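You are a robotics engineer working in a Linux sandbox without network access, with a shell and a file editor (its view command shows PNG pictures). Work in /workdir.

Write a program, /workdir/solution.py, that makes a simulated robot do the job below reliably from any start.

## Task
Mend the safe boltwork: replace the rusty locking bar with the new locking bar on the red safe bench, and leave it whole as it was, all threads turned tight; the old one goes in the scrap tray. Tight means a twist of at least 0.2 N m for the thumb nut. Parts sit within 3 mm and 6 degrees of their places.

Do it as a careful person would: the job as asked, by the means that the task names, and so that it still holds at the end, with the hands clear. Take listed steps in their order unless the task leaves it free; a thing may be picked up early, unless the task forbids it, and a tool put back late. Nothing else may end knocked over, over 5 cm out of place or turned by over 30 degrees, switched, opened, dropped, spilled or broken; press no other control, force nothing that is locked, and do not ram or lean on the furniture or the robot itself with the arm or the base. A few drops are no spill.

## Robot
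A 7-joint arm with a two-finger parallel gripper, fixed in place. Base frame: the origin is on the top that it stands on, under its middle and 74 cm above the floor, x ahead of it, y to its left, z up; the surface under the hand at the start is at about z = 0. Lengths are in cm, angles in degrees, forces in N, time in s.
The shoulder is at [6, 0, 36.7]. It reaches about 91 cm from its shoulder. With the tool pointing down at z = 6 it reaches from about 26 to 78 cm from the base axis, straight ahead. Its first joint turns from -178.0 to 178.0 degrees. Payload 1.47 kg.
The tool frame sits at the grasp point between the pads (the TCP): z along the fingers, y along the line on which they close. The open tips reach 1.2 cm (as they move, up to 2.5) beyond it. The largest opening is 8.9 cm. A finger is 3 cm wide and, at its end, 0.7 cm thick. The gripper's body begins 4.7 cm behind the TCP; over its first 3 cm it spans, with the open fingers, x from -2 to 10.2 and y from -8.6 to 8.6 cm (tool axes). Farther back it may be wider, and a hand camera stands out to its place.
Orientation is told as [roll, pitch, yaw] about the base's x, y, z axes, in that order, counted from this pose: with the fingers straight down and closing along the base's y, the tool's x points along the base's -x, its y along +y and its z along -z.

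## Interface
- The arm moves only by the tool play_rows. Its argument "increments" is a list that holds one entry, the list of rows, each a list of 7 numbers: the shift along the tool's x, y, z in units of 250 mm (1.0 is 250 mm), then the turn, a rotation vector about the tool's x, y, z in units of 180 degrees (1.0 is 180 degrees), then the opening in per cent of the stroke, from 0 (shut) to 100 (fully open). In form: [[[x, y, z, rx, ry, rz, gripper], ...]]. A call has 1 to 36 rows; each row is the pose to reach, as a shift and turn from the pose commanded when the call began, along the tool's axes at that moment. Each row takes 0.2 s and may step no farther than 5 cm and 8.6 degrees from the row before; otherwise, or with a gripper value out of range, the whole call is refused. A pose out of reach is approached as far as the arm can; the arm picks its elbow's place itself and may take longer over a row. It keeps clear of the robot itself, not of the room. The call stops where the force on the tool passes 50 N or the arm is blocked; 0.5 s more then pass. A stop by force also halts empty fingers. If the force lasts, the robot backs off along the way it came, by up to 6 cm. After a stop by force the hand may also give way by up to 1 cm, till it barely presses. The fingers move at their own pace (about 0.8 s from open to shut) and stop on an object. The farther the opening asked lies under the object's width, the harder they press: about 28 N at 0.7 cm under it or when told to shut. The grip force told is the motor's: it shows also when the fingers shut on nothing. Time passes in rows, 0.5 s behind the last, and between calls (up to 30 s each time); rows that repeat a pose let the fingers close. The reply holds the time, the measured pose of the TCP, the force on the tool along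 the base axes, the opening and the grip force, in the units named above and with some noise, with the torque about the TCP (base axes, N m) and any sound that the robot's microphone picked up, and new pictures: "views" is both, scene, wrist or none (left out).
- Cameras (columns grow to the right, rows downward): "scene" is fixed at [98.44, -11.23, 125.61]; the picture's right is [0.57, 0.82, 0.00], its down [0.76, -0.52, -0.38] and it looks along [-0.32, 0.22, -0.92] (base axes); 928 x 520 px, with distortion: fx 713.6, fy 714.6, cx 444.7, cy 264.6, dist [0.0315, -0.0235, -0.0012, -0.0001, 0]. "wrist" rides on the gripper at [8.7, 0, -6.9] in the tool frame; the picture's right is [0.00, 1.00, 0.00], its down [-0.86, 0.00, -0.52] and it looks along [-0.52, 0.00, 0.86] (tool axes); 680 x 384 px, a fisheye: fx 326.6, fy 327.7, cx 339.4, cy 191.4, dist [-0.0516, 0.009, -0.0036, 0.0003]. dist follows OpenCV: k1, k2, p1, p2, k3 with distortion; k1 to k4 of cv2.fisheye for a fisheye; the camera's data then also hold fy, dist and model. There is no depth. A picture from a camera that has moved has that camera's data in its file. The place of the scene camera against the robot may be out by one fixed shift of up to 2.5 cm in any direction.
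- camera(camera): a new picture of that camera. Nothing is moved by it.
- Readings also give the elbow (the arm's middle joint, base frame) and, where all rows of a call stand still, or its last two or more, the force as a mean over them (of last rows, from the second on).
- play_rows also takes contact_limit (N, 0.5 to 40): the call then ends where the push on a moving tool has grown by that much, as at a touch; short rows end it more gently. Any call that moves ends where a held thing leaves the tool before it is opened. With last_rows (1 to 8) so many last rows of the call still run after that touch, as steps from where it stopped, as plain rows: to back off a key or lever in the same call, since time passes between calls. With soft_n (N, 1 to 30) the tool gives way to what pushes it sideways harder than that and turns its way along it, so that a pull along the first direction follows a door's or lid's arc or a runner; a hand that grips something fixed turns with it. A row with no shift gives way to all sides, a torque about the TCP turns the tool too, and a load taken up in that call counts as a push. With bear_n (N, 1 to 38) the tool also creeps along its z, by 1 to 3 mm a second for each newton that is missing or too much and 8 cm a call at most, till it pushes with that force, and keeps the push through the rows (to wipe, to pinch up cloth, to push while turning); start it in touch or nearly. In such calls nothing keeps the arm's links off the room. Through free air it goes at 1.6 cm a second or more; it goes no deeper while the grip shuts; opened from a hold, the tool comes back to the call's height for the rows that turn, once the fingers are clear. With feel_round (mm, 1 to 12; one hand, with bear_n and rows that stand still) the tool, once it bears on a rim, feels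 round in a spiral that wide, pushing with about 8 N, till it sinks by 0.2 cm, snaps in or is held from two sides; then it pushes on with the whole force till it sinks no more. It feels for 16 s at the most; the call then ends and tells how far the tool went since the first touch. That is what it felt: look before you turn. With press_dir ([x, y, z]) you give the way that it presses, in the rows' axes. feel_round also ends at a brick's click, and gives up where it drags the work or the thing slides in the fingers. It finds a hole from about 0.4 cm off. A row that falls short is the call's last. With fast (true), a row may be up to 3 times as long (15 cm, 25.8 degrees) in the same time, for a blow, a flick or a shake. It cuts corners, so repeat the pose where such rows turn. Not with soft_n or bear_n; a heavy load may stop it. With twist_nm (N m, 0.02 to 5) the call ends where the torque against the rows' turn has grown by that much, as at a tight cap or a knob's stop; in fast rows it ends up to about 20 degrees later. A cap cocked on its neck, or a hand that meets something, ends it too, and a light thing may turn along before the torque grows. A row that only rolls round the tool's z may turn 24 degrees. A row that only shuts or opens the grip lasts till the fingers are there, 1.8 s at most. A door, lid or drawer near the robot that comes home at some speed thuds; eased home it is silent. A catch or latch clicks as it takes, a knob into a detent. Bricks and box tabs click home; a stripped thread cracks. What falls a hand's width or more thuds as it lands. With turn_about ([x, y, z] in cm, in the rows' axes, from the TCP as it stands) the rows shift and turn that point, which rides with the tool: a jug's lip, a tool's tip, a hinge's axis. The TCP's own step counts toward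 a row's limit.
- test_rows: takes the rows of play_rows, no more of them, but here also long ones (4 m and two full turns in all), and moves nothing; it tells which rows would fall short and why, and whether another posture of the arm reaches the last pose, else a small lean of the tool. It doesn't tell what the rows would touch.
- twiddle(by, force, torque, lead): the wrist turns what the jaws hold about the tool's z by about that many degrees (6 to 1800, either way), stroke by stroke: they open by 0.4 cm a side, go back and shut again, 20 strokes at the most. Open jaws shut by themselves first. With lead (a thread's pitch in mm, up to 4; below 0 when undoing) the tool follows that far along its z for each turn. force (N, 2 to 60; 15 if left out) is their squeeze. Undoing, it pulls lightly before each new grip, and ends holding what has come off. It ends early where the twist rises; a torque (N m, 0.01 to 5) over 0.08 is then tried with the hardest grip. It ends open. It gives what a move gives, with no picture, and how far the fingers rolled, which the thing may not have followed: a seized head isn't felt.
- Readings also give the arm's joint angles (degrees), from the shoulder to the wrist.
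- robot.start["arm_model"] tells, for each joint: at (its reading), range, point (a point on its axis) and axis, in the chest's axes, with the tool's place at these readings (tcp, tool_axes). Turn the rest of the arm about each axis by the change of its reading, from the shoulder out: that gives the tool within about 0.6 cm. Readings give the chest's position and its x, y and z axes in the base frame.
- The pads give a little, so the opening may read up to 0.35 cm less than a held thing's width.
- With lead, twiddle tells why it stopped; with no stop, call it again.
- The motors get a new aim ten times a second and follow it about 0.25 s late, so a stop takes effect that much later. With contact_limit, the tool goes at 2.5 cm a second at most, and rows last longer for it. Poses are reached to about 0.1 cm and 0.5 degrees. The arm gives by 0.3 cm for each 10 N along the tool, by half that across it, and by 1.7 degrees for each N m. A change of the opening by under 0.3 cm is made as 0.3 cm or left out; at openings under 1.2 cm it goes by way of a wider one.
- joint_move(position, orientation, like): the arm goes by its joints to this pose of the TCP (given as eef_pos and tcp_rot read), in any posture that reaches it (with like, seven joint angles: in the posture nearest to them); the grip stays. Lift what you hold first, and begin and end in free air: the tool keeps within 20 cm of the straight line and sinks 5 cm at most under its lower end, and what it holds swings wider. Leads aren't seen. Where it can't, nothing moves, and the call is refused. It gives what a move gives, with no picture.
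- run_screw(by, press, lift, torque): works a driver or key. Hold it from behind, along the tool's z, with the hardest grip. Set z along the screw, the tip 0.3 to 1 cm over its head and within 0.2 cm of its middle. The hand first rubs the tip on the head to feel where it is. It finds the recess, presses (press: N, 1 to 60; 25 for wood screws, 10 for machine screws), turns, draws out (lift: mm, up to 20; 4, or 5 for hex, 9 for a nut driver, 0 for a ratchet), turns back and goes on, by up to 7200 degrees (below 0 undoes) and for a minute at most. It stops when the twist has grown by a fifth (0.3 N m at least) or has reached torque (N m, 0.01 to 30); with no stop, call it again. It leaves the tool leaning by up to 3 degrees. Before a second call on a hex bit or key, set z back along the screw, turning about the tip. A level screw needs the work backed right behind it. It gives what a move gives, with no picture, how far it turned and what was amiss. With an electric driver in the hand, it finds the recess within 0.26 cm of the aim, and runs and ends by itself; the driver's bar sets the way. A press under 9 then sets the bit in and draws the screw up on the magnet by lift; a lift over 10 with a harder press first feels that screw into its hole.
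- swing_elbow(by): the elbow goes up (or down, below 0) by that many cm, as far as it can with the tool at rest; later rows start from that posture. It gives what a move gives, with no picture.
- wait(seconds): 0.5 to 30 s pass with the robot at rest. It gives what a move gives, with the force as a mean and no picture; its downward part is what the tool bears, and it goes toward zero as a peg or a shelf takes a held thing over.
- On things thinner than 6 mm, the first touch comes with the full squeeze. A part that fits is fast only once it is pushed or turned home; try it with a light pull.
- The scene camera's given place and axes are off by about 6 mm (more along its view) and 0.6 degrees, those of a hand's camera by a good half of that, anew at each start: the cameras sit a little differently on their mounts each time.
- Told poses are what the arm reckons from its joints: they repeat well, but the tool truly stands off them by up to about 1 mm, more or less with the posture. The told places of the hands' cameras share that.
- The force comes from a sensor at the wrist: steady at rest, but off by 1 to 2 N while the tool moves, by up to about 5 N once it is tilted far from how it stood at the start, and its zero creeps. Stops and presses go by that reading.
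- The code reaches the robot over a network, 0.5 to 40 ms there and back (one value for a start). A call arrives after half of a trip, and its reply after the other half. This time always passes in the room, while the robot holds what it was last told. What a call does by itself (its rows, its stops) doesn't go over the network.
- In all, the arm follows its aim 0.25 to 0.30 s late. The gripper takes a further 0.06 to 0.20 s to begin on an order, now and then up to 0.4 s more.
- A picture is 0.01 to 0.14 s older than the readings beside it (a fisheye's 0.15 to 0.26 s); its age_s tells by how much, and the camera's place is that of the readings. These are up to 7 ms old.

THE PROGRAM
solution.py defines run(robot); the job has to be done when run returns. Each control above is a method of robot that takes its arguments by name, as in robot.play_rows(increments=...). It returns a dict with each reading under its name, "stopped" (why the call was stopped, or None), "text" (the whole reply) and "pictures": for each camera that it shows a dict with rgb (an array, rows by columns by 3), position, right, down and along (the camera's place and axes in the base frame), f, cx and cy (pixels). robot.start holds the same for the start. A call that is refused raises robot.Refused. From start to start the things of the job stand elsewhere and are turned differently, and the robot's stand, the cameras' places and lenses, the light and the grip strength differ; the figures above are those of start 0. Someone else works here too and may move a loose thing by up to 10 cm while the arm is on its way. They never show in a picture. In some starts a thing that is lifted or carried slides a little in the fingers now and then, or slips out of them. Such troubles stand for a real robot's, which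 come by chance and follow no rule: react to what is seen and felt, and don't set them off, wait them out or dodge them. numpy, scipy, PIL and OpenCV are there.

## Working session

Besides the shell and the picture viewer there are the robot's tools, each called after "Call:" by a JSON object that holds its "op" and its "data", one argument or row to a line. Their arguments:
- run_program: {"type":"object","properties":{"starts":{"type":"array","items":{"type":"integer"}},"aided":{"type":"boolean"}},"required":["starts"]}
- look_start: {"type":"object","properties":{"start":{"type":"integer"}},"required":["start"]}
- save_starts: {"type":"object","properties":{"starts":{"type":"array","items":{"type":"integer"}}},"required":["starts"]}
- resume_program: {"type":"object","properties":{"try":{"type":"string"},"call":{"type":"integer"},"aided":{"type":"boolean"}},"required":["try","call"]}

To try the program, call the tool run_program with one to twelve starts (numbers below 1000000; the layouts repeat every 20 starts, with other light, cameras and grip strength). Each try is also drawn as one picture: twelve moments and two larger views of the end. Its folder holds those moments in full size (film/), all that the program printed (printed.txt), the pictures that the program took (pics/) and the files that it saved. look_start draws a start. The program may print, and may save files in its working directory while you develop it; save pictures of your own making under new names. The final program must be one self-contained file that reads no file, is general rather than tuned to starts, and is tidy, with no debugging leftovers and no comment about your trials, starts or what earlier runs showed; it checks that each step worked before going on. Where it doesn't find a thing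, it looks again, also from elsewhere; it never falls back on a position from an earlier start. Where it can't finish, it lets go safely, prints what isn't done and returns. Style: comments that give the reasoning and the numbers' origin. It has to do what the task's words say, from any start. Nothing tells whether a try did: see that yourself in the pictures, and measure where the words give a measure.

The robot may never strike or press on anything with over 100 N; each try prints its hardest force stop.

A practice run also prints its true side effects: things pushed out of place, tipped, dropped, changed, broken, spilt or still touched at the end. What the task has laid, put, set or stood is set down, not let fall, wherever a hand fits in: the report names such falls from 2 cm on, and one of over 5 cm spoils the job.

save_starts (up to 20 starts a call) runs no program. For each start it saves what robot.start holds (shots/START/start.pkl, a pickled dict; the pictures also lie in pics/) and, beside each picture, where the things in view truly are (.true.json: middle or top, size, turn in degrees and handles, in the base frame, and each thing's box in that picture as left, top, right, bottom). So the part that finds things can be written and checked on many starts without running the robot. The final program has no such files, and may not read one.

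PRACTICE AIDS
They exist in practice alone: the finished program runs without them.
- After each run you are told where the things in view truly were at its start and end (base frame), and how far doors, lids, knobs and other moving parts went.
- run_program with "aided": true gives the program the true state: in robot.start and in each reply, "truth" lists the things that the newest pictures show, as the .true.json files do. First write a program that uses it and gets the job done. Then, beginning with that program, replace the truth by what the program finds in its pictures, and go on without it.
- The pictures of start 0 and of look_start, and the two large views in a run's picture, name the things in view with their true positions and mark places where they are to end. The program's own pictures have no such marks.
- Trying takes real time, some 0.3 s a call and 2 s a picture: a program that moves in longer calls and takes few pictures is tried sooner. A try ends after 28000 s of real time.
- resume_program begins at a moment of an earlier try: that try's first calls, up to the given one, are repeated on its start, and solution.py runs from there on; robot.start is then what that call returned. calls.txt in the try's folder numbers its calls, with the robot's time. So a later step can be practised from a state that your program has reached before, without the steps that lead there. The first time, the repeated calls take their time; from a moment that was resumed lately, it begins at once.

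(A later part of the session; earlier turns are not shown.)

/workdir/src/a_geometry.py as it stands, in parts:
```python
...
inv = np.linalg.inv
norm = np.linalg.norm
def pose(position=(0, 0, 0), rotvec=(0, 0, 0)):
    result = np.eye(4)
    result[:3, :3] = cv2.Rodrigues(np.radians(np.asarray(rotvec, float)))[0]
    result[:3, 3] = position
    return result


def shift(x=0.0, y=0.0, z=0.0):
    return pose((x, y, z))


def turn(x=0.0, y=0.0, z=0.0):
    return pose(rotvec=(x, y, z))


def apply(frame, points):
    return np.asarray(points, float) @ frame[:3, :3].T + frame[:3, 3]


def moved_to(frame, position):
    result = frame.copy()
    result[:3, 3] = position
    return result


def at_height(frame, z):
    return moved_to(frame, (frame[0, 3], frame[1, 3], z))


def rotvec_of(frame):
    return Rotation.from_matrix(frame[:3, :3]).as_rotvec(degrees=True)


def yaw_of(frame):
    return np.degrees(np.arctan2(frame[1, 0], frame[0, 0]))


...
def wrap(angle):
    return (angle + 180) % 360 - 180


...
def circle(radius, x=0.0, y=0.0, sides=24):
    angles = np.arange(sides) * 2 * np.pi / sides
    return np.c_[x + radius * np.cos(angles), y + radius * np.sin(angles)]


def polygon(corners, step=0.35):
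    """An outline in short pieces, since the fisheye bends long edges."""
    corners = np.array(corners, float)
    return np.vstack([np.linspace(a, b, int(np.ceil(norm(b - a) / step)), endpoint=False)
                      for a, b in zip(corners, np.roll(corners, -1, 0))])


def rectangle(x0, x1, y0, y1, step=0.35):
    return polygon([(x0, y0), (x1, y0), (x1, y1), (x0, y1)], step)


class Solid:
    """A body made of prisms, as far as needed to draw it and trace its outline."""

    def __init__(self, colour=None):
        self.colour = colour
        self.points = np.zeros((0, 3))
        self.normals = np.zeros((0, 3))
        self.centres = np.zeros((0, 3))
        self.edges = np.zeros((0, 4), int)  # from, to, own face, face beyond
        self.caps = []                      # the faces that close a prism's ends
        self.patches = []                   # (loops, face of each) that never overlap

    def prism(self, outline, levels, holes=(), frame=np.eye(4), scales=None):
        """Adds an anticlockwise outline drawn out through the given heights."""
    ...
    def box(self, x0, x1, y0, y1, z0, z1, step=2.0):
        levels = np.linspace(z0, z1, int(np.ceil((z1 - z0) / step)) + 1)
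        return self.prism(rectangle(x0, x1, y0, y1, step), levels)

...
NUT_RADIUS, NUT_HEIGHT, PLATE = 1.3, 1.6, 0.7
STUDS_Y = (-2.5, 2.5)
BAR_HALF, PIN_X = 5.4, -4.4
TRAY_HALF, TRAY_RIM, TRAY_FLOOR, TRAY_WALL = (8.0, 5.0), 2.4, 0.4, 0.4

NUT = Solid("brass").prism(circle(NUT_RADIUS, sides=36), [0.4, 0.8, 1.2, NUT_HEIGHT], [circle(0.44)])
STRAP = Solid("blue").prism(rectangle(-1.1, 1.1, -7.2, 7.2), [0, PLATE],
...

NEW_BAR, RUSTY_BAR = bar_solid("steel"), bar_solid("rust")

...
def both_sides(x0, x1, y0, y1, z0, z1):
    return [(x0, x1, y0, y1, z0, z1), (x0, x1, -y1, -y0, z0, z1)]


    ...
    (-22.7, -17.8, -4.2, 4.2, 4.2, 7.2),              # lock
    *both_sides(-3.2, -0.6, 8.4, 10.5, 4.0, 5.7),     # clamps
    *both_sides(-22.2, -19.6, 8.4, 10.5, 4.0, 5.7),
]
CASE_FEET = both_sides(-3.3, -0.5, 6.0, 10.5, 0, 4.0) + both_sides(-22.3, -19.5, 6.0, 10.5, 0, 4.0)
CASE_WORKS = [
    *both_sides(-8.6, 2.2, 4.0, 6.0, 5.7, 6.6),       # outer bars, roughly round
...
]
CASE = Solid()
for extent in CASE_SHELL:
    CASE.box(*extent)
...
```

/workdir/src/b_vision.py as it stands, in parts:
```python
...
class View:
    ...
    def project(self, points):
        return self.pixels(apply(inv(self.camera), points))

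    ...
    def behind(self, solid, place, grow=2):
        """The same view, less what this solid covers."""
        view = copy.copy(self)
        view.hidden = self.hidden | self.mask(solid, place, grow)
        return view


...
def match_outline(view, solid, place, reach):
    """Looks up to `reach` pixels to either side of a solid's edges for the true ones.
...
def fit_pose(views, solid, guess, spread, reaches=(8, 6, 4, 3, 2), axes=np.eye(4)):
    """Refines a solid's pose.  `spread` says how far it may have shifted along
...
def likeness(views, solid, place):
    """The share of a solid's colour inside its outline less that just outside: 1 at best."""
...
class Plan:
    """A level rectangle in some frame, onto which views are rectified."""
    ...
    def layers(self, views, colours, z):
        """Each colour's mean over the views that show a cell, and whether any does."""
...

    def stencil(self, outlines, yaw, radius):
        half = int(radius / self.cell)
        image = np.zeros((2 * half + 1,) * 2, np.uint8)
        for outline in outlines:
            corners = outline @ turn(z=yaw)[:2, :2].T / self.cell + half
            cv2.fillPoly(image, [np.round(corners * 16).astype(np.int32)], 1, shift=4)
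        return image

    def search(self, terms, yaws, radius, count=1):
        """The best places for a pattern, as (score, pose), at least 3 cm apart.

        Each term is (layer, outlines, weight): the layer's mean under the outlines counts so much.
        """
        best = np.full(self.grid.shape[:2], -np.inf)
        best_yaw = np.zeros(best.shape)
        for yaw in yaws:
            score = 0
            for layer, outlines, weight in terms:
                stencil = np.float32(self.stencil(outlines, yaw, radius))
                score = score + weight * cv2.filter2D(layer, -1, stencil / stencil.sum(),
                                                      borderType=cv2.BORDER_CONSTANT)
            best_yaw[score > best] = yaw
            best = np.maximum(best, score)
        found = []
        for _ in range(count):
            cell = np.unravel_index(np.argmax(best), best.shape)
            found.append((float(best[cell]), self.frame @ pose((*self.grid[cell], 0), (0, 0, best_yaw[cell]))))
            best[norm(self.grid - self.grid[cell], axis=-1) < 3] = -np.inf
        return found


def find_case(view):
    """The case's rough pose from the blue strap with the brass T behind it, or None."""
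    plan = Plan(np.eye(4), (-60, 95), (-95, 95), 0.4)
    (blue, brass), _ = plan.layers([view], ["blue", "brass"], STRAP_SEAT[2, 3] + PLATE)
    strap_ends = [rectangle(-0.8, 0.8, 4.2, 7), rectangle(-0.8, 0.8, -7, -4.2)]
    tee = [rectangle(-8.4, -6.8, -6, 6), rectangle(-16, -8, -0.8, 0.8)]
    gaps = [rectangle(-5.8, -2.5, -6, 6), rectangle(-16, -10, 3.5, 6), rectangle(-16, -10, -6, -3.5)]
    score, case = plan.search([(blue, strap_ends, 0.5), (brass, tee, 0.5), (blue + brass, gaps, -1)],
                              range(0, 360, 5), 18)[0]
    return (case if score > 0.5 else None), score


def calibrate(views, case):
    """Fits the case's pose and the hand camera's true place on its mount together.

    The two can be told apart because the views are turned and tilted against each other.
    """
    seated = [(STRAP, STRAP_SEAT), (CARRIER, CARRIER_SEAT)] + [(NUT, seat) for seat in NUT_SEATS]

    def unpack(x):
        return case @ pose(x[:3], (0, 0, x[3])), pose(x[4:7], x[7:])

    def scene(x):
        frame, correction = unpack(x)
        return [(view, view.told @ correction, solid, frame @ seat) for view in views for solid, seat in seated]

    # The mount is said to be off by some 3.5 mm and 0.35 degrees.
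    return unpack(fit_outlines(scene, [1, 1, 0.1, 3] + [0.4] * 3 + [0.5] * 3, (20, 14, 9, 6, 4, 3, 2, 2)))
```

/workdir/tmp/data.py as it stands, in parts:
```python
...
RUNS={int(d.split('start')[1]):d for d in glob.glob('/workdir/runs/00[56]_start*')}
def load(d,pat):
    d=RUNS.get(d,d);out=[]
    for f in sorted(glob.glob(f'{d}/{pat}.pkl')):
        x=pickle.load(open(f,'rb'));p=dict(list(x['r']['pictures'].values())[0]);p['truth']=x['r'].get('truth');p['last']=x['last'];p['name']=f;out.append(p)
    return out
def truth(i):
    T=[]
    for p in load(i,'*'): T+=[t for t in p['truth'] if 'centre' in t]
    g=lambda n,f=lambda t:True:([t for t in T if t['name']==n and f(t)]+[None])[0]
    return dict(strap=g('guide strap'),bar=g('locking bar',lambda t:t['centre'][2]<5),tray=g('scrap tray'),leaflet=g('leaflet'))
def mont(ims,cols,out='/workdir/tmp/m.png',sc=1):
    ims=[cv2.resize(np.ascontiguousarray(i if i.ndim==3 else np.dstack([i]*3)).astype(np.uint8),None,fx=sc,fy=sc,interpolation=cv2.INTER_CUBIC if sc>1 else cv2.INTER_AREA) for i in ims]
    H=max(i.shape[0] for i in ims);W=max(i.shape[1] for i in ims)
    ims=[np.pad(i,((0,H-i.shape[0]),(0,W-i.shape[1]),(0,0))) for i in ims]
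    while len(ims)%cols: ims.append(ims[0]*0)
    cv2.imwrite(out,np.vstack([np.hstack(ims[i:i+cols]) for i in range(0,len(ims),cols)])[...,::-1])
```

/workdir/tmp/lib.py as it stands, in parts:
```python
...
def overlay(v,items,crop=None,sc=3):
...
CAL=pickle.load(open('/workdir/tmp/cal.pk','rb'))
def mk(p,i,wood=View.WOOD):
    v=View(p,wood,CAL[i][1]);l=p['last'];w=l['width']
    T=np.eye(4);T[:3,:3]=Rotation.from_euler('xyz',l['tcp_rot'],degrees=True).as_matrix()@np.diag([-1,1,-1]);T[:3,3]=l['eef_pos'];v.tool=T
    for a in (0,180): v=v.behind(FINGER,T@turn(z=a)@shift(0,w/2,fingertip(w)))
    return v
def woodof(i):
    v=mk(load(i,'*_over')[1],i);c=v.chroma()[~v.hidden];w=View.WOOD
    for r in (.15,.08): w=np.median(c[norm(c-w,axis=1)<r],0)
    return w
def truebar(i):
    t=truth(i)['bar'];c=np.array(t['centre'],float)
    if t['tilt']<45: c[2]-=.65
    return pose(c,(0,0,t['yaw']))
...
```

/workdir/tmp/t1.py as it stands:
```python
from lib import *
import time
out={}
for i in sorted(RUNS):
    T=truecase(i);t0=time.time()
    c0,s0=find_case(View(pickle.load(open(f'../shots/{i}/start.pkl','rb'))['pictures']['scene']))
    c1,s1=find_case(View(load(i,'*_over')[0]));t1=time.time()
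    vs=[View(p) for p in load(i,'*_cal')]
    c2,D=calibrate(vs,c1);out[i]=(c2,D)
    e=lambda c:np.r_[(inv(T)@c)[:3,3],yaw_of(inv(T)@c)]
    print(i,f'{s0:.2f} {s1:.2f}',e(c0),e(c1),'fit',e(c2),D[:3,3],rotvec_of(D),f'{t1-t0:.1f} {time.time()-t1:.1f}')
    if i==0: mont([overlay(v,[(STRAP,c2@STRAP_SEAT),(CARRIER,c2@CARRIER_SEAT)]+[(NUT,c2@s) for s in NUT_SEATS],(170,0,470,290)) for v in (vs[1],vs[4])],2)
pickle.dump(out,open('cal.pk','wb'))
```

View /workdir/tmp/m.png

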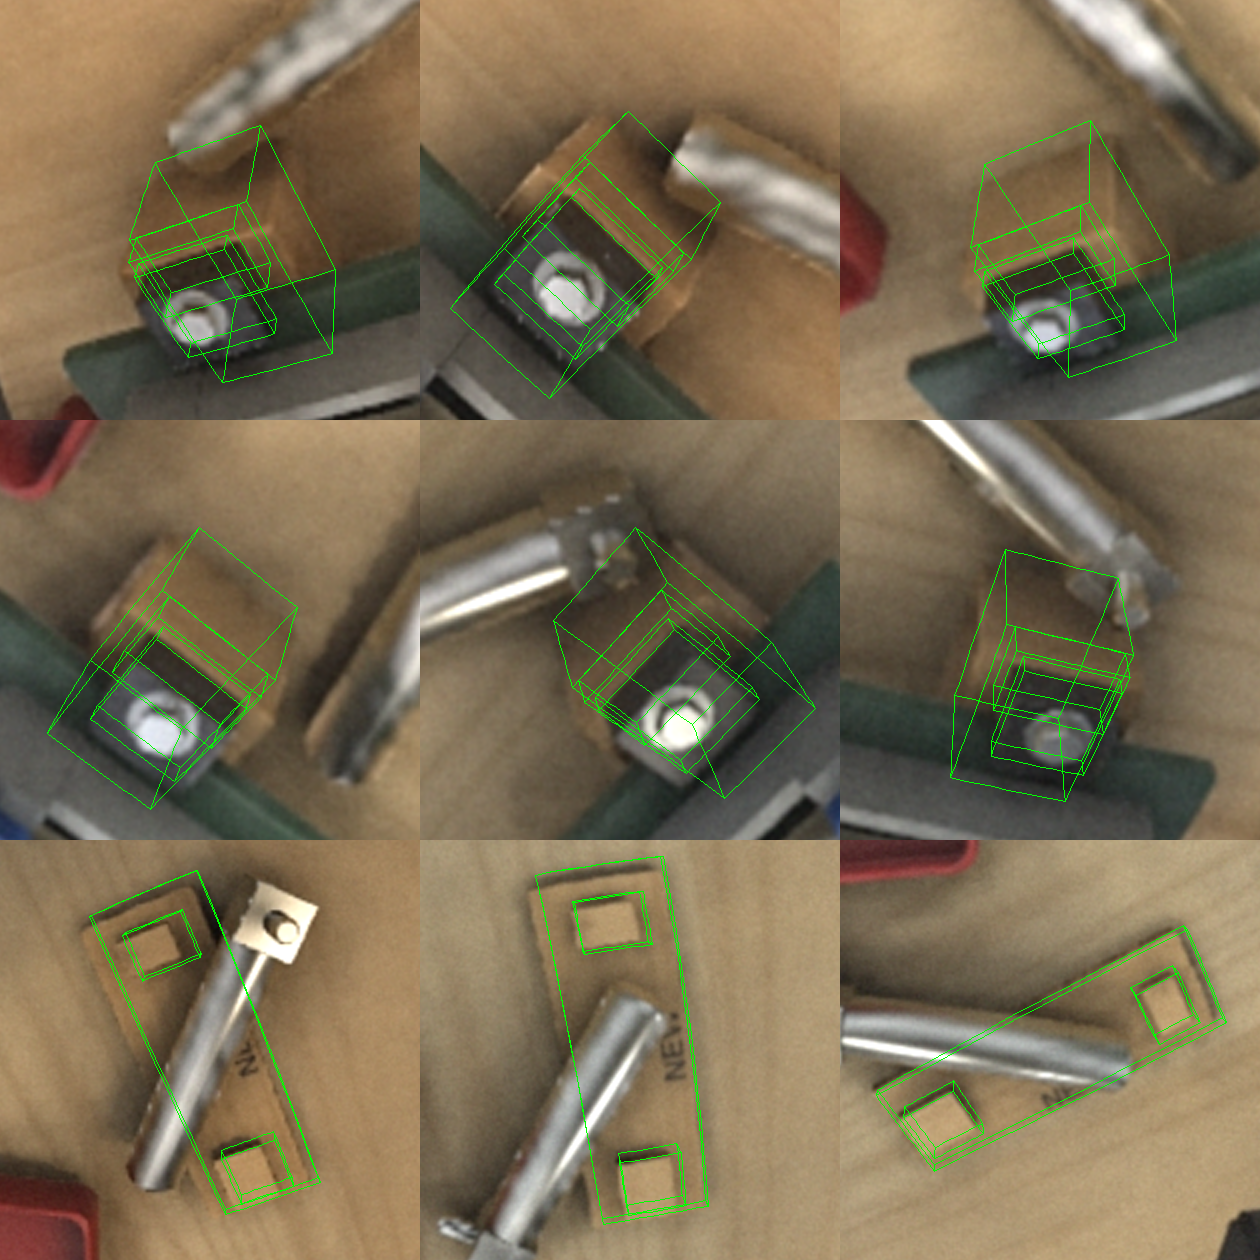

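```bash
cd /workdir && python - <<'E'
import re
p='src/a_geometry.py';s=open(p).read()
s=s.replace('''    def __init__(self, colour=None):
        self.colour = colour
''','''    def __init__(self, colour=None, figure=None, level=0.0):
        self.colour = colour
        self.figure, self.level = figure, level  # its outline from above, and at what height
''')
a=s.index('NUT = Solid("brass")');b=s.index('NEW_BAR, RUSTY_BAR')
s=s[:a]+'''TEE = polygon([(1.1, -6.2), (1.1, 6.2), (-1.1, 6.2), (-1.1, 1), (-6.2, 1), (-6.2, -1), (-1.1, -1), (-1.1, -6.2)])
OBLONG = rectangle(-1.1, 1.1, -7.2, 7.2)
RIM = rectangle(-TRAY_HALF[0], TRAY_HALF[0], -TRAY_HALF[1], TRAY_HALF[1], 0.6)

NUT = Solid("brass", circle(NUT_RADIUS), NUT_HEIGHT).prism(
    circle(NUT_RADIUS, sides=36), [0.4, 0.8, 1.2, NUT_HEIGHT], [circle(0.33)])
STRAP = Solid("blue", OBLONG, PLATE).prism(OBLONG, [0, PLATE], [circle(0.5, y=y) for y in STUDS_Y])
CARRIER = Solid("brass", TEE, PLATE).prism(
    TEE, [0, PLATE], [circle(0.52, x, y) for x, y in [(0, -5), (0, 0), (0, 5), (-5.2, 0)]])
TRAY = Solid("red", RIM, TRAY_RIM / 2).prism(RIM, np.linspace(0, TRAY_RIM, 5))


def bar_solid(colour):
    """Square head, round shank with a chamfered tip, and the pin on the head."""
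    levels = np.r_[np.linspace(PIN_X + 1, BAR_HALF - 0.3, 15), BAR_HALF]
    bar = Solid(colour, rectangle(-BAR_HALF, BAR_HALF, -0.7, 0.7), 0.6)
    bar.box(-BAR_HALF, PIN_X + 1, -1, 1, -1, 1, 0.25)
    bar.prism(circle(1.0, sides=40), levels, frame=turn(y=90), scales=[1] * 15 + [0.8])
    return bar.prism(circle(0.35, PIN_X, sides=16), np.linspace(1, 2.3, 6))


'''+s[b:]
s=s.replace('''    *both_sides(-3.2, -0.6, 8.4, 10.5, 4.0, 5.7),     # clamps
    *both_sides(-22.2, -19.6, 8.4, 10.5, 4.0, 5.7),
]
CASE_FEET = both_sides(-3.3, -0.5, 6.0, 10.5, 0, 4.0) + both_sides(-22.3, -19.5, 6.0, 10.5, 0, 4.0)
''','''    *both_sides(-3.2, -0.6, 8.4, 10.5, 3.3, 5.7),     # clamps
    *both_sides(-22.2, -19.6, 8.4, 10.5, 3.3, 5.7),
    *both_sides(-3.9, 0.1, 6.0, 10.5, 0, 3.3),        # feet
    *both_sides(-22.9, -18.9, 6.0, 10.5, 0, 3.3),
]
''')
s=s.replace('''CASE = Solid()
''','''BAR_REST = [
    (9.8, 21.7, -8.1, -4.0, 0, 0.4),                  # the fixture's board for a spare bar
    (10.6, 12.6, -7.1, -5.1, 0.4, 1.1),               # and its two blocks
    (19.4, 21.0, -7.0, -5.3, 0.4, 1.1),
]
CASE = Solid()
''')
open(p,'w').write(s)

p='src/b_vision.py';s=open(p).read()
a=s.index('    def stencil(');b=s.index('        found = []')
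s=s[:a]+'''    def stencil(self, outlines, yaw, border):
        """The outlines filled, or else a border so wide round them, as a kernel that takes a mean."""
        half = int((norm(np.vstack(outlines), axis=1).max() + border) / self.cell) + 1
        image = np.zeros((2 * half + 1,) * 2, np.uint8)
        for outline in outlines:
            corners = outline @ turn(z=yaw)[:2, :2].T / self.cell + half
            cv2.fillPoly(image, [np.round(corners * 16).astype(np.int32)], 1, shift=4)
        if border:
            image = (image == 0) & (self.distance_to(image > 0) <= border)
        return np.float32(image) / image.sum()

    def distance_to(self, cells):
        return cv2.distanceTransform(np.uint8(~cells), cv2.DIST_L2, 5) * self.cell

    def search(self, terms, yaws, count=1):
        """The best places for a pattern, as (score, pose), at least 3 cm apart.

        Each term is (layer, outlines, border, weight): the layer's mean under that stencil counts so much.
        """
        best = np.full(self.grid.shape[:2], -np.inf)
        best_yaw = np.zeros(best.shape)
        for yaw in yaws:
            score = sum(weight * cv2.filter2D(layer, -1, self.stencil(outlines, yaw, border))
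                        for layer, outlines, border, weight in terms)
            best_yaw[score > best] = yaw
            best = np.maximum(best, score)
'''+s[b:]
s=s.replace('''    score, case = plan.search([(blue, strap_ends, 0.5), (brass, tee, 0.5), (blue + brass, gaps, -1)],
                              range(0, 360, 5), 18)[0]
    return (case if score > 0.5 else None), score
''','''    score, case = plan.search([(blue, strap_ends, 0, 0.5), (brass, tee, 0, 0.5), (blue + brass, gaps, 0, -1)],
                              range(0, 360, 5))[0]
    return case if score > 0.5 else None


def sightings(views, solid, plan, floor, count):
    """Rough poses, best first, at which a solid may lie flat on a floor at this height."""
    height = floor - solid.points[:, 2].min()
    (layer,), seen = plan.layers(views, [solid.colour], height + solid.level)
    layer[~seen] = 0.2  # what is hidden speaks neither for a place nor against it
    found = plan.search([(layer, [solid.figure], 0, 1), (layer, [solid.figure], 1.5, -1)],
                        [0] if solid is NUT else range(0, 360 if solid is CARRIER else 180, 6), count)
    return [(score, at_height(place, height)) for score, place in found if score > 0.2]
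''')
s=s.replace("[1, 1, 0.1, 3] + [0.4]","[1, 1, 0.02, 3] + [0.4]")
open(p,'w').write(s)
E
cd tmp && sed -i 's/c0,s0=/s0=0;c0=/; s/c1,s1=/s1=0;c1=/' t1.py && python t1.py | cut -c50- && cat > t6.py <<'E'
from lib import *
import time
ims=[]
for i in sorted(RUNS):
    w=woodof(i);case=CAL[i][0];t0=time.time()
    vs=[mk(p,i,w).behind(CASE,case) for p in load(i,'*_over')]
    pl=Plan(at_height(case,0),(-42,40),(-44,40),.3)
    T=truebar(i)
    S=sightings(vs,NEW_BAR,pl,0,4)
    print(i,[(round(s,2),round(float(norm(p[:2,3]-T[:2,3])),1)) for s,p in S],end=' ')
    tr=truth(i)['tray'];S2=sightings(vs,TRAY,pl,0,2);f=fit_pose(vs,TRAY,S2[0][1],(1,1,.01,.01,.01,5))
    print('tray',[round(s,2) for s,p in S2],f[:2,3]-tr['centre'][:2],round(wrap(2*(yaw_of(f)-tr['yaw']))/2,1),round(likeness(vs,TRAY,f),2),round(time.time()-t0,1))
    g=min(S,key=lambda s:norm(s[1][:2,3]-T[:2,3]))[1]
    cs=[mk(p,i,w).behind(CASE,case) for p in load(i,'*_bar')]
    R=[]
    for fl in (0,180):
        gg=g@turn(z=fl);f=fit_pose(cs,NEW_BAR,gg,(1,1,.4,3,6,6),(12,8,6,4,3,2),gg);R.append((likeness(cs,NEW_BAR,f),f))
    R.sort(key=lambda r:-r[0]);f=R[0][1];e=inv(T)@f
    print('    ',round(R[0][0],3),round(R[1][0],3),e[:3,3],rotvec_of(e))
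    ims.append(overlay(cs[1],[(NEW_BAR,f)],(220,220),1.5))
mont(ims,4)
E
python t6.py
```

```text
1  0.   -0.  ] fit [-0.06 -0.03 -0.01  0.08] [ 0.3   0.24 -0.1 ] [-0.09  0.34  0.34] 2.9 0.4
 ] fit [-0.02 -0.1  -0.01  0.45] [ 0.09  0.39 -0.01] [-0.55  0.29 -0.28] 2.7 0.5
  0. ] fit [-0.04 -0.01 -0.01 -0.18] [ 0.06 -0.38 -0.17] [-0.09 -0.15  0.36] 3.0 0.5
it [ 0.01 -0.06 -0.02 -0.34] [-0.05 -0.23 -0.27] [-0.27 -0.2   0.06] 2.9 0.4
8  0.   -0.  ] fit [-0.05 -0.07  0.01 -0.16] [ 0.26  0.02 -0.17] [-0.51 -0.03  0.12] 3.0 0.4
5  0.   -0.  ] fit [-0.07  0.05 -0.   -0.05] [ 0.28 -0.32  0.18] [ 0.04  0.06 -0.02] 3.1 0.4
 ] fit [ 0.04 -0.03 -0.01 -0.05] [-0.04 -0.22  0.07] [0.   0.16 0.42] 3.2 0.4
  0. ] fit [ 0.04 -0.02  0.    0.36] [-0.12 -0.28 -0.17] [-0.22 -0.06 -0.31] 3.0 0.4
8  0.   -0.  ] fit [-0.08 -0.06 -0.   -0.  ] [ 0.02 -0.02 -1.07] [0.17 0.03 0.26] 2.8 0.4
  0. ] fit [-0.01 -0.   -0.02 -0.16] [ 0.08  0.09 -0.66] [-0.13 -0.03  0.13] 2.7 0.4
78  0.   -0.  ] fit [ 0.06 -0.04 -0.01 -0.25] [0.53 0.51 0.07] [0.19 0.23 0.04] 2.8 0.4
. ] fit [-0.   -0.02 -0.02 -0.35] [ 0.01 -0.22  0.1 ] [ 0.13 -0.3   0.18] 2.9 0.4
. ] fit [-0.03  0.04 -0.    0.05] [ 0.22 -0.26  0.37] [ 0.02  0.26 -0.23] 2.8 0.4
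14  0.   -0.  ] fit [-0.04 -0.02 -0.01 -0.38] [ 0.08 -0.2  -0.64] [-0.16 -0.23  0.49] 2.9 0.4
49  0.   -0.  ] fit [ 0.08  0.06 -0.03  0.24] [-0.15  0.2   0.69] [-0.18 -0.23 -0.19] 2.9 0.4
14  0.   -0.  ] fit [-0.06  0.05 -0.02  0.01] [ 0.02 -0.53 -0.21] [-0.19  0.14  0.01] 2.8 0.4
0 [(0.71, 0.3), (0.5, 51.2), (0.48, 3.4), (0.48, 2.8)] tray [0.89, 0.6] [-0.11 -0.13] 0.5 0.93 0.6
     0.829 0.742 [ 0.02 -0.09 -0.11] [-1.45 -0.21 -0.41]
1 [(0.78, 0.4), (0.53, 2.9), (0.51, 3.5), (0.46, 40.0)] tray [0.92, 0.57] [ 0.18 -0.31] 0.8 0.9 0.5
     0.778 0.68 [ 0.09 -0.23 -0.12] [ 0.45 -0.5  -0.28]
2 [(0.78, 0.3), (0.53, 2.8), (0.52, 3.3), (0.45, 56.7)] tray [0.92, 0.58] [-0.09  0.04] -1.4 0.92 0.5
     0.829 0.611 [ 0.14 -0.01  0.04] [ 0.17 -0.47 -0.36]
3 [(0.72, 0.1), (0.47, 3.1), (0.46, 3.2), (0.46, 45.3)] tray [0.87, 0.59] [-0.02 -0.1 ] 1.1 0.9 0.5
     0.806 0.686 [ 0.02 -0.04 -0.08] [ 0.08 -0.62 -0.74]
4 [(0.8, 0.2), (0.57, 3.0), (0.56, 66.1), (0.5, 38.2)] tray [0.84, 0.57] [-0.04 -0.13] 0.8 0.93 0.6
     0.767 0.658 [-0.02 -0.1  -0.04] [-0.9  -0.79 -1.3 ]
5 [(0.78, 0.1), (0.56, 2.9), (0.52, 3.1), (0.47, 38.6)] tray [0.89, 0.6] [0.17 0.11] -1.2 0.92 0.6
     0.777 0.645 [ 0.07  0.09 -0.03] [-0.97 -4.29 -0.82]
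6 [(0.68, 0.4), (0.49, 2.6), (0.46, 3.5), (0.46, 55.5)] tray [0.93, 0.6] [-0.08  0.31] 0.3 0.93 0.6
     0.82 0.692 [-0.03  0.1  -0.05] [ 0.58 -0.37  1.14]
7 [(0.77, 0.4), (0.56, 2.7), (0.56, 31.9), (0.5, 3.5)] tray [0.91, 0.59] [ 0.12 -0.03] -0.2 0.92 0.6
     0.773 0.629 [0.1  0.03 0.02] [ 0.19 -1.04  1.06]
8 [(0.76, 0.2), (0.5, 2.9), (0.48, 3.6), (0.44, 41.8)] tray [0.91, 0.58] [-0.02  0.03] 1.0 0.92 0.6
     0.818 0.681 [-0.03 -0.06 -0.07] [ 0.33 -0.36  0.44]
9 [(0.73, 0.4), (0.51, 3.7), (0.49, 2.8), (0.46, 36.0)] tray [0.92, 0.6] [0.18 0.11] -0.6 0.92 0.6
     0.778 0.673 [0.06 0.02 0.04] [ 0.02 -1.05  0.24]
10 [(0.8, 0.4), (0.55, 3.3), (0.51, 3.3), (0.48, 41.0)] tray [0.89, 0.59] [0.12 0.22] -1.1 0.93 0.6
     0.72 0.567 [ 0.08 -0.07 -0.02] [-0.3  -0.01 -1.27]
12 [(0.77, 0.3), (0.57, 2.8), (0.48, 3.4), (0.48, 66.5)] tray [0.88, 0.59] [-0.12  0.3 ] -1.3 0.92 0.6
     0.774 0.643 [ 0.01  0.   -0.09] [-0.24 -0.99 -0.58]
15 [(0.8, 0.3), (0.53, 3.1), (0.49, 3.5), (0.45, 55.5)] tray [0.93, 0.61] [-0.09  0.07] -0.1 0.91 0.6
     0.783 0.704 [ 0.04 -0.01 -0.02] [ 0.75  0.26 -0.44]
16 [(0.84, 0.1), (0.56, 3.1), (0.55, 3.2), (0.5, 37.8)] tray [0.86, 0.61] [-0.18 -0.11] 0.2 0.92 0.6
     0.836 0.632 [-0.05 -0.08  0.03] [-0.86  2.45  0.1 ]
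17 [(0.84, 0.6), (0.55, 3.3), (0.53, 3.4), (0.48, 45.4)] tray [0.88, 0.56] [ 0.16 -0.07] 0.8 0.91 0.6
     0.741 0.642 [ 0.06 -0.62  0.01] [-0.1  -6.07  0.01]
18 [(0.65, 0.1), (0.48, 3.0), (0.46, 50.1), (0.44, 3.1)] tray [0.94, 0.6] [0.33 0.04] 0.1 0.93 0.6
     0.797 0.641 [ 0.07 -0.02 -0.03] [-0.03 -0.02 -0.15]
```

View /workdir/tmp/m.png

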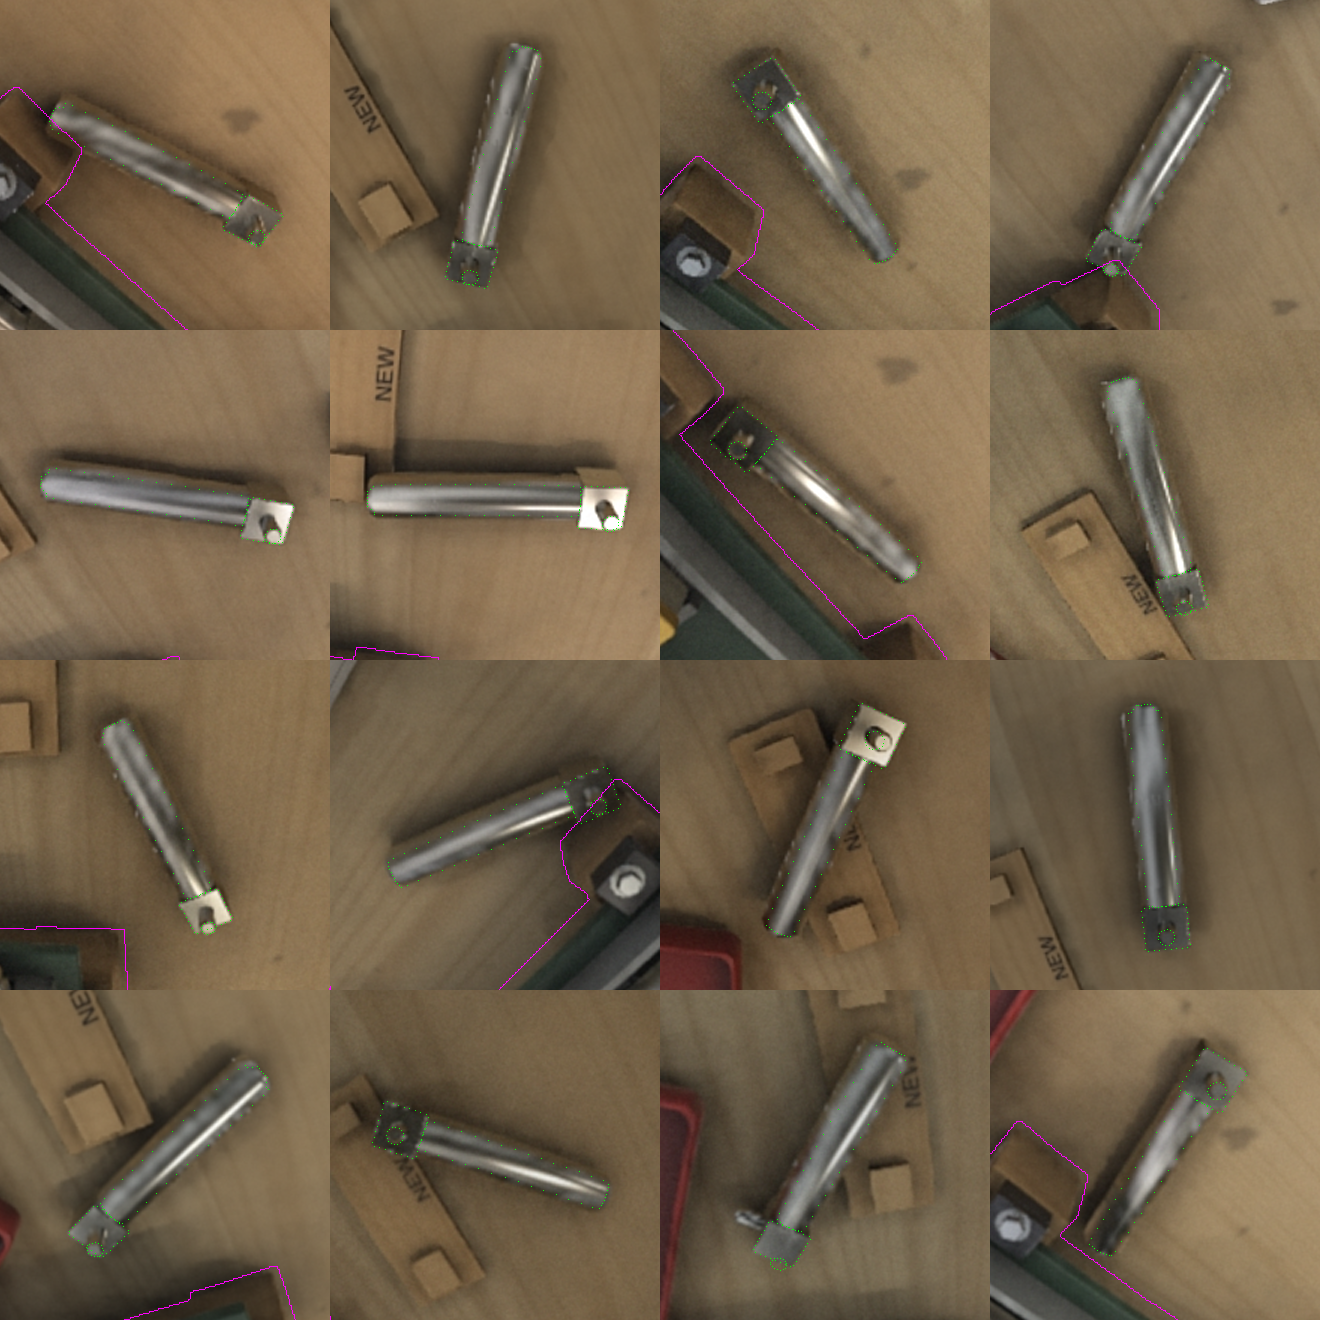

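```bash
cd /workdir/tmp && cat >> lib.py <<'E'
OFF={'thumb nut':(0,0,-.8),'guide strap':(0,0,-.35),'bolt carrier':(2.55,0,-.35),'locking bar':(0,0,-.65),'rusty locking bar':(0,0,-.65)}
SOL={'thumb nut':NUT,'guide strap':STRAP,'bolt carrier':CARRIER,'locking bar':NEW_BAR,'rusty locking bar':RUSTY_BAR}
def truepart(p,name,near):
    t=min([t for t in p['truth'] if t['name']==name and 'centre' in t],key=lambda t:norm(np.array(t['centre'])-near))
    return pose(t['centre'],(0,0,t['yaw']))@shift(*OFF[name])
E
cat > t7.py <<'E'
from lib import *
w=woodof(0);d='../runs/003_start0';e='../runs/004_start0'
ims=[];rng=np.random.default_rng(0)
L=[(d,12,'thumb nut'),(d,13,'thumb nut'),(d,18,'thumb nut'),(d,19,'thumb nut'),(e,30,'thumb nut'),(e,31,'thumb nut'),(e,43,'thumb nut'),(d,24,'guide strap'),(e,22,'guide strap'),(e,23,'guide strap'),(d,30,'bolt carrier'),(e,14,'bolt carrier'),(e,15,'bolt carrier'),(d,37,'rusty locking bar'),(d,38,'rusty locking bar'),(e,5,'locking bar'),(e,7,'locking bar')]
for D,k,n in L:
    p=load(D,f'{k:03d}*')[0];v=mk(p,0,w);T=truepart(p,n,v.tool[:3,3]);S=SOL[n]
    R=[]
    for j in range(5):
        dx=rng.uniform(-1,1,3)*(.6,.3,10)*(j>0);pv=moved_to(v.tool,T[:3,3])
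        g=pv@pose((dx[0],0,dx[1]),(0,dx[2],0))@inv(pv)@T
        f=fit_pose([v],S,g,(.6,.05,.3,1,8,1),(24,16,12,8,6,4,3,2,2),v.tool);R.append(np.r_[(f-T)[:3,3]@v.tool[:3,:3],rotvec_of(f@inv(T))@v.tool[:3,:3],likeness([v],S,f)])
        if j==0: ims.append(overlay(v,[(S,f)],(230,60,450,384),1.3))
    print(k,n,R[0],np.abs(np.array(R)-R[0]).max(0))
mont(ims,6)
E
python t7.py
```

```text
12 thumb nut [ 0.   -0.    0.05 -0.07  5.37  0.    0.81] [0.34 0.01 0.24 0.12 9.16 0.   0.01]
13 thumb nut [-0.19  0.02  0.1   0.15  1.22 -0.    0.88] [0.29 0.01 0.23 0.16 6.36 0.01 0.01]
18 thumb nut [-0.1  -0.01  0.04  0.01  2.59  0.    0.81] [0.2  0.02 0.16 0.21 4.61 0.   0.01]
19 thumb nut [-0.21  0.02  0.12  0.18  1.2  -0.    0.87] [0.14 0.01 0.21 0.05 1.76 0.   0.03]
30 thumb nut [-0.23  0.02  0.11  0.13  1.52 -0.    0.75] [0.23 0.   0.18 0.05 5.39 0.   0.01]
31 thumb nut [-0.03  0.02 -0.01  0.09  4.98 -0.    0.83] [0.21 0.01 0.17 0.04 2.61 0.01 0.01]
43 thumb nut [-0.03  0.01  0.01  0.01  5.45 -0.    0.8 ] [0.29 0.01 0.23 0.06 7.34 0.   0.02]
24 guide strap [-0.    0.06 -0.01  0.22 -0.02  0.05  0.9 ] [0.01 0.   0.01 0.03 0.1  0.   0.  ]
22 guide strap [-0.06  0.02  0.07  0.06 -0.16  0.04  0.9 ] [0.01 0.   0.01 0.02 0.03 0.   0.  ]
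23 guide strap [-0.04  0.08  0.04  0.28  0.44 -0.08  0.89] [0.01 0.   0.01 0.02 0.07 0.   0.  ]
30 bolt carrier [-0.09  0.02 -0.05 -0.29  0.23  0.08  0.88] [0.01 0.   0.01 0.02 0.07 0.03 0.01]
14 bolt carrier [-0.05  0.03  0.   -0.23  0.29 -0.02  0.95] [0.   0.   0.   0.01 0.01 0.01 0.  ]
15 bolt carrier [-0.07  0.02  0.01 -0.08  0.41 -0.17  0.89] [0.   0.   0.01 0.03 0.06 0.02 0.  ]
37 rusty locking bar [-0.11  0.04  0.06  0.17 -0.14  0.04  0.8 ] [0.01 0.   0.02 0.01 0.24 0.01 0.  ]
38 rusty locking bar [-0.04  0.03 -0.01  0.17  0.25 -0.03  0.84] [0.02 0.   0.04 0.02 0.45 0.01 0.02]
5 locking bar [-0.06  0.03 -0.04  0.06  0.02 -0.34  0.3 ] [0.09 0.01 0.11 0.05 1.09 0.08 0.02]
7 locking bar [-0.1   0.03  0.09  0.08 -0.39 -0.33  0.21] [0.3  0.   0.26 0.11 3.3  0.39 0.03]
```

View /workdir/tmp/m.png

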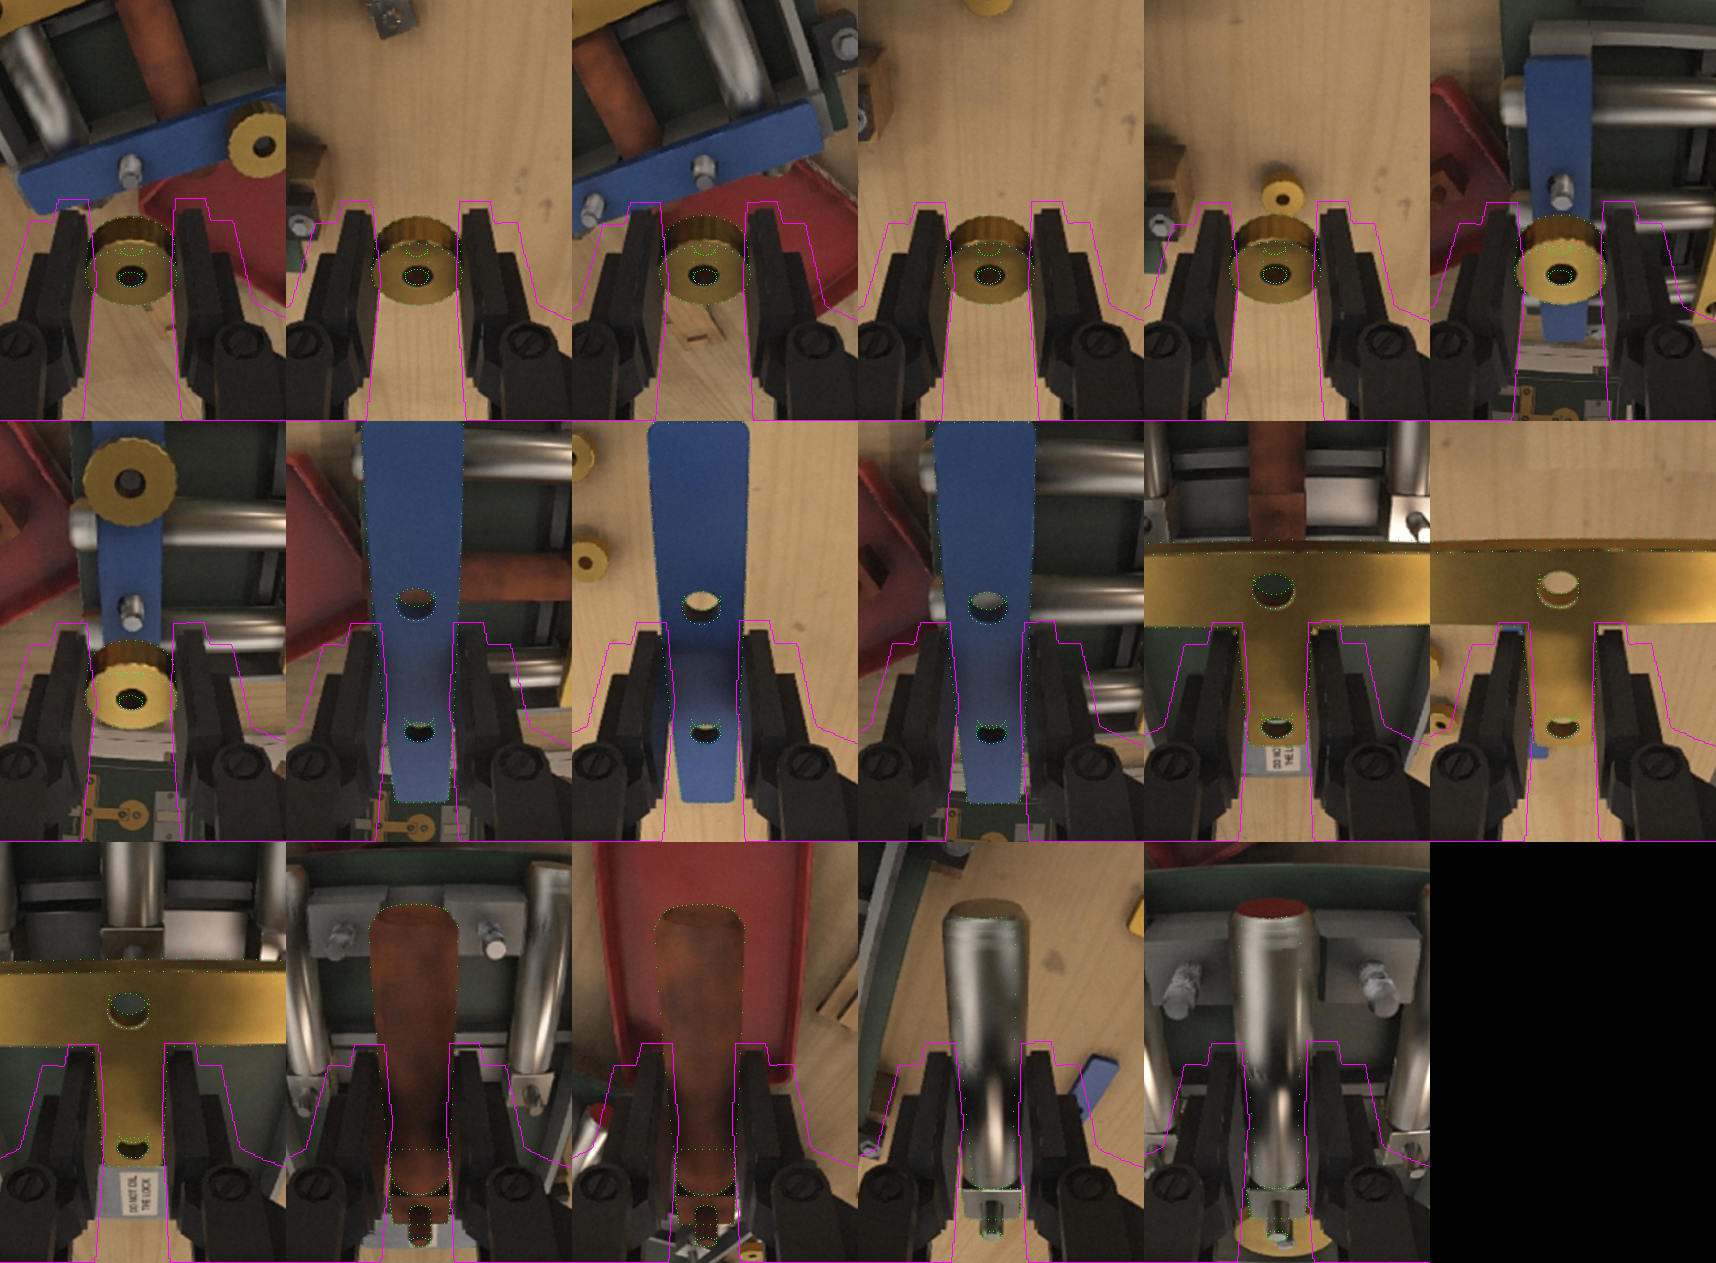

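```bash
cd /workdir/tmp && cat > t8.py <<'E'
from lib import *
w=woodof(0);d='../runs/003_start0';e='../runs/004_start0'
case=CAL[0][0]
def nut(r,h,z0): return Solid("brass").prism(circle(r, sides=36), np.linspace(z0,1.6,4), [circle(h)])
S=nut(1.3,.4,.4)
def rep(v,T,tag):
    pts,nr,fd=match_outline(v,S,T,3);m=fd-np.sum(v.project(apply(T,pts))*nr,1);r=np.hypot(*pts[:,:2].T)
    sc=norm(v.project(apply(T,[0,0,1.6])+v.tool[:3,1]*.1)-v.project(apply(T,[0,0,1.6])))*10
    x=(apply(inv(v.tool)@T,pts)-(inv(v.tool)@T)[:3,3])[:,0]
    G={'hole+':(r<.6)&(pts[:,2]>1.5)&(x>0),'hole-':(r<.6)&(pts[:,2]>1.5)&(x<0),'rim+':(r>1)&(pts[:,2]>1.55)&(x>0),'rim-':(r>1)&(pts[:,2]>1.55)&(x<0),'low':(r>1)&(pts[:,2]<.5)}
    print(tag,{k:(int(g.sum()),round(float(np.median(m[g])/sc),3)) for k,g in G.items() if g.any()})
for D,k,s in [(d,9,0),(d,10,0),(d,15,1),(d,16,1)]:
    v=mk(load(D,f'{k:03d}*')[0],0,w);rep(v,case@NUT_SEATS[s],k)
for D,k in [(d,12),(d,13),(d,19),(e,30),(e,31),(e,43),(e,28)]:
    p=load(D,f'{k:03d}*')[0];v=mk(p,0,w);T=truepart(p,'thumb nut',v.tool[:3,3]);T=fit_pose([v],S,T,(.3,.1,.01,.01,.01,.01),(4,3,2),v.tool);rep(v,T,(k,(inv(v.tool)@T)[:3,3]))
E
python t8.py
```

```text
9 {'hole-': (12, 0.017), 'rim+': (17, 0.03), 'rim-': (16, -0.035), 'low': (4, 0.016)}
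10 {'hole-': (12, -0.019), 'rim+': (18, -0.011), 'rim-': (18, -0.014), 'low': (6, -0.028)}
15 {'hole-': (12, 0.08), 'rim+': (15, 0.049), 'rim-': (4, -0.066), 'low': (3, -0.09)}
16 {'hole-': (12, -0.003), 'rim+': (18, 0.001), 'rim-': (18, -0.033), 'low': (2, -0.04)}
(12, array([-0.04,  0.  ,  2.74])) {'hole-': (12, -0.018), 'rim+': (11, 0.048), 'rim-': (12, -0.028), 'low': (10, -0.073)}
(13, array([-0.15,  0.04,  2.89])) {'hole-': (12, 0.003), 'rim+': (11, 0.014), 'rim-': (11, -0.04), 'low': (12, -0.021)}
(19, array([-0.11,  0.  ,  2.88])) {'hole-': (12, 0.004), 'rim+': (10, 0.001), 'rim-': (11, -0.045), 'low': (13, -0.021)}
(30, array([-0.01,  0.04,  2.84])) {'hole-': (12, -0.006), 'rim+': (10, -0.007), 'rim-': (11, -0.039), 'low': (10, -0.042)}
(31, array([-0.02,  0.02,  2.89])) {'hole-': (12, -0.022), 'rim+': (11, 0.002), 'rim-': (11, -0.021), 'low': (7, -0.049)}
(43, array([-0.05,  0.01,  2.78])) {'hole-': (12, -0.026), 'rim+': (10, 0.017), 'rim-': (11, -0.012), 'low': (1, -0.042)}
(28, array([-0.09,  0.14,  2.85])) {'hole-': (12, -0.008), 'rim+': (18, -0.0), 'rim-': (18, -0.029), 'low': (16, -0.009)}
```

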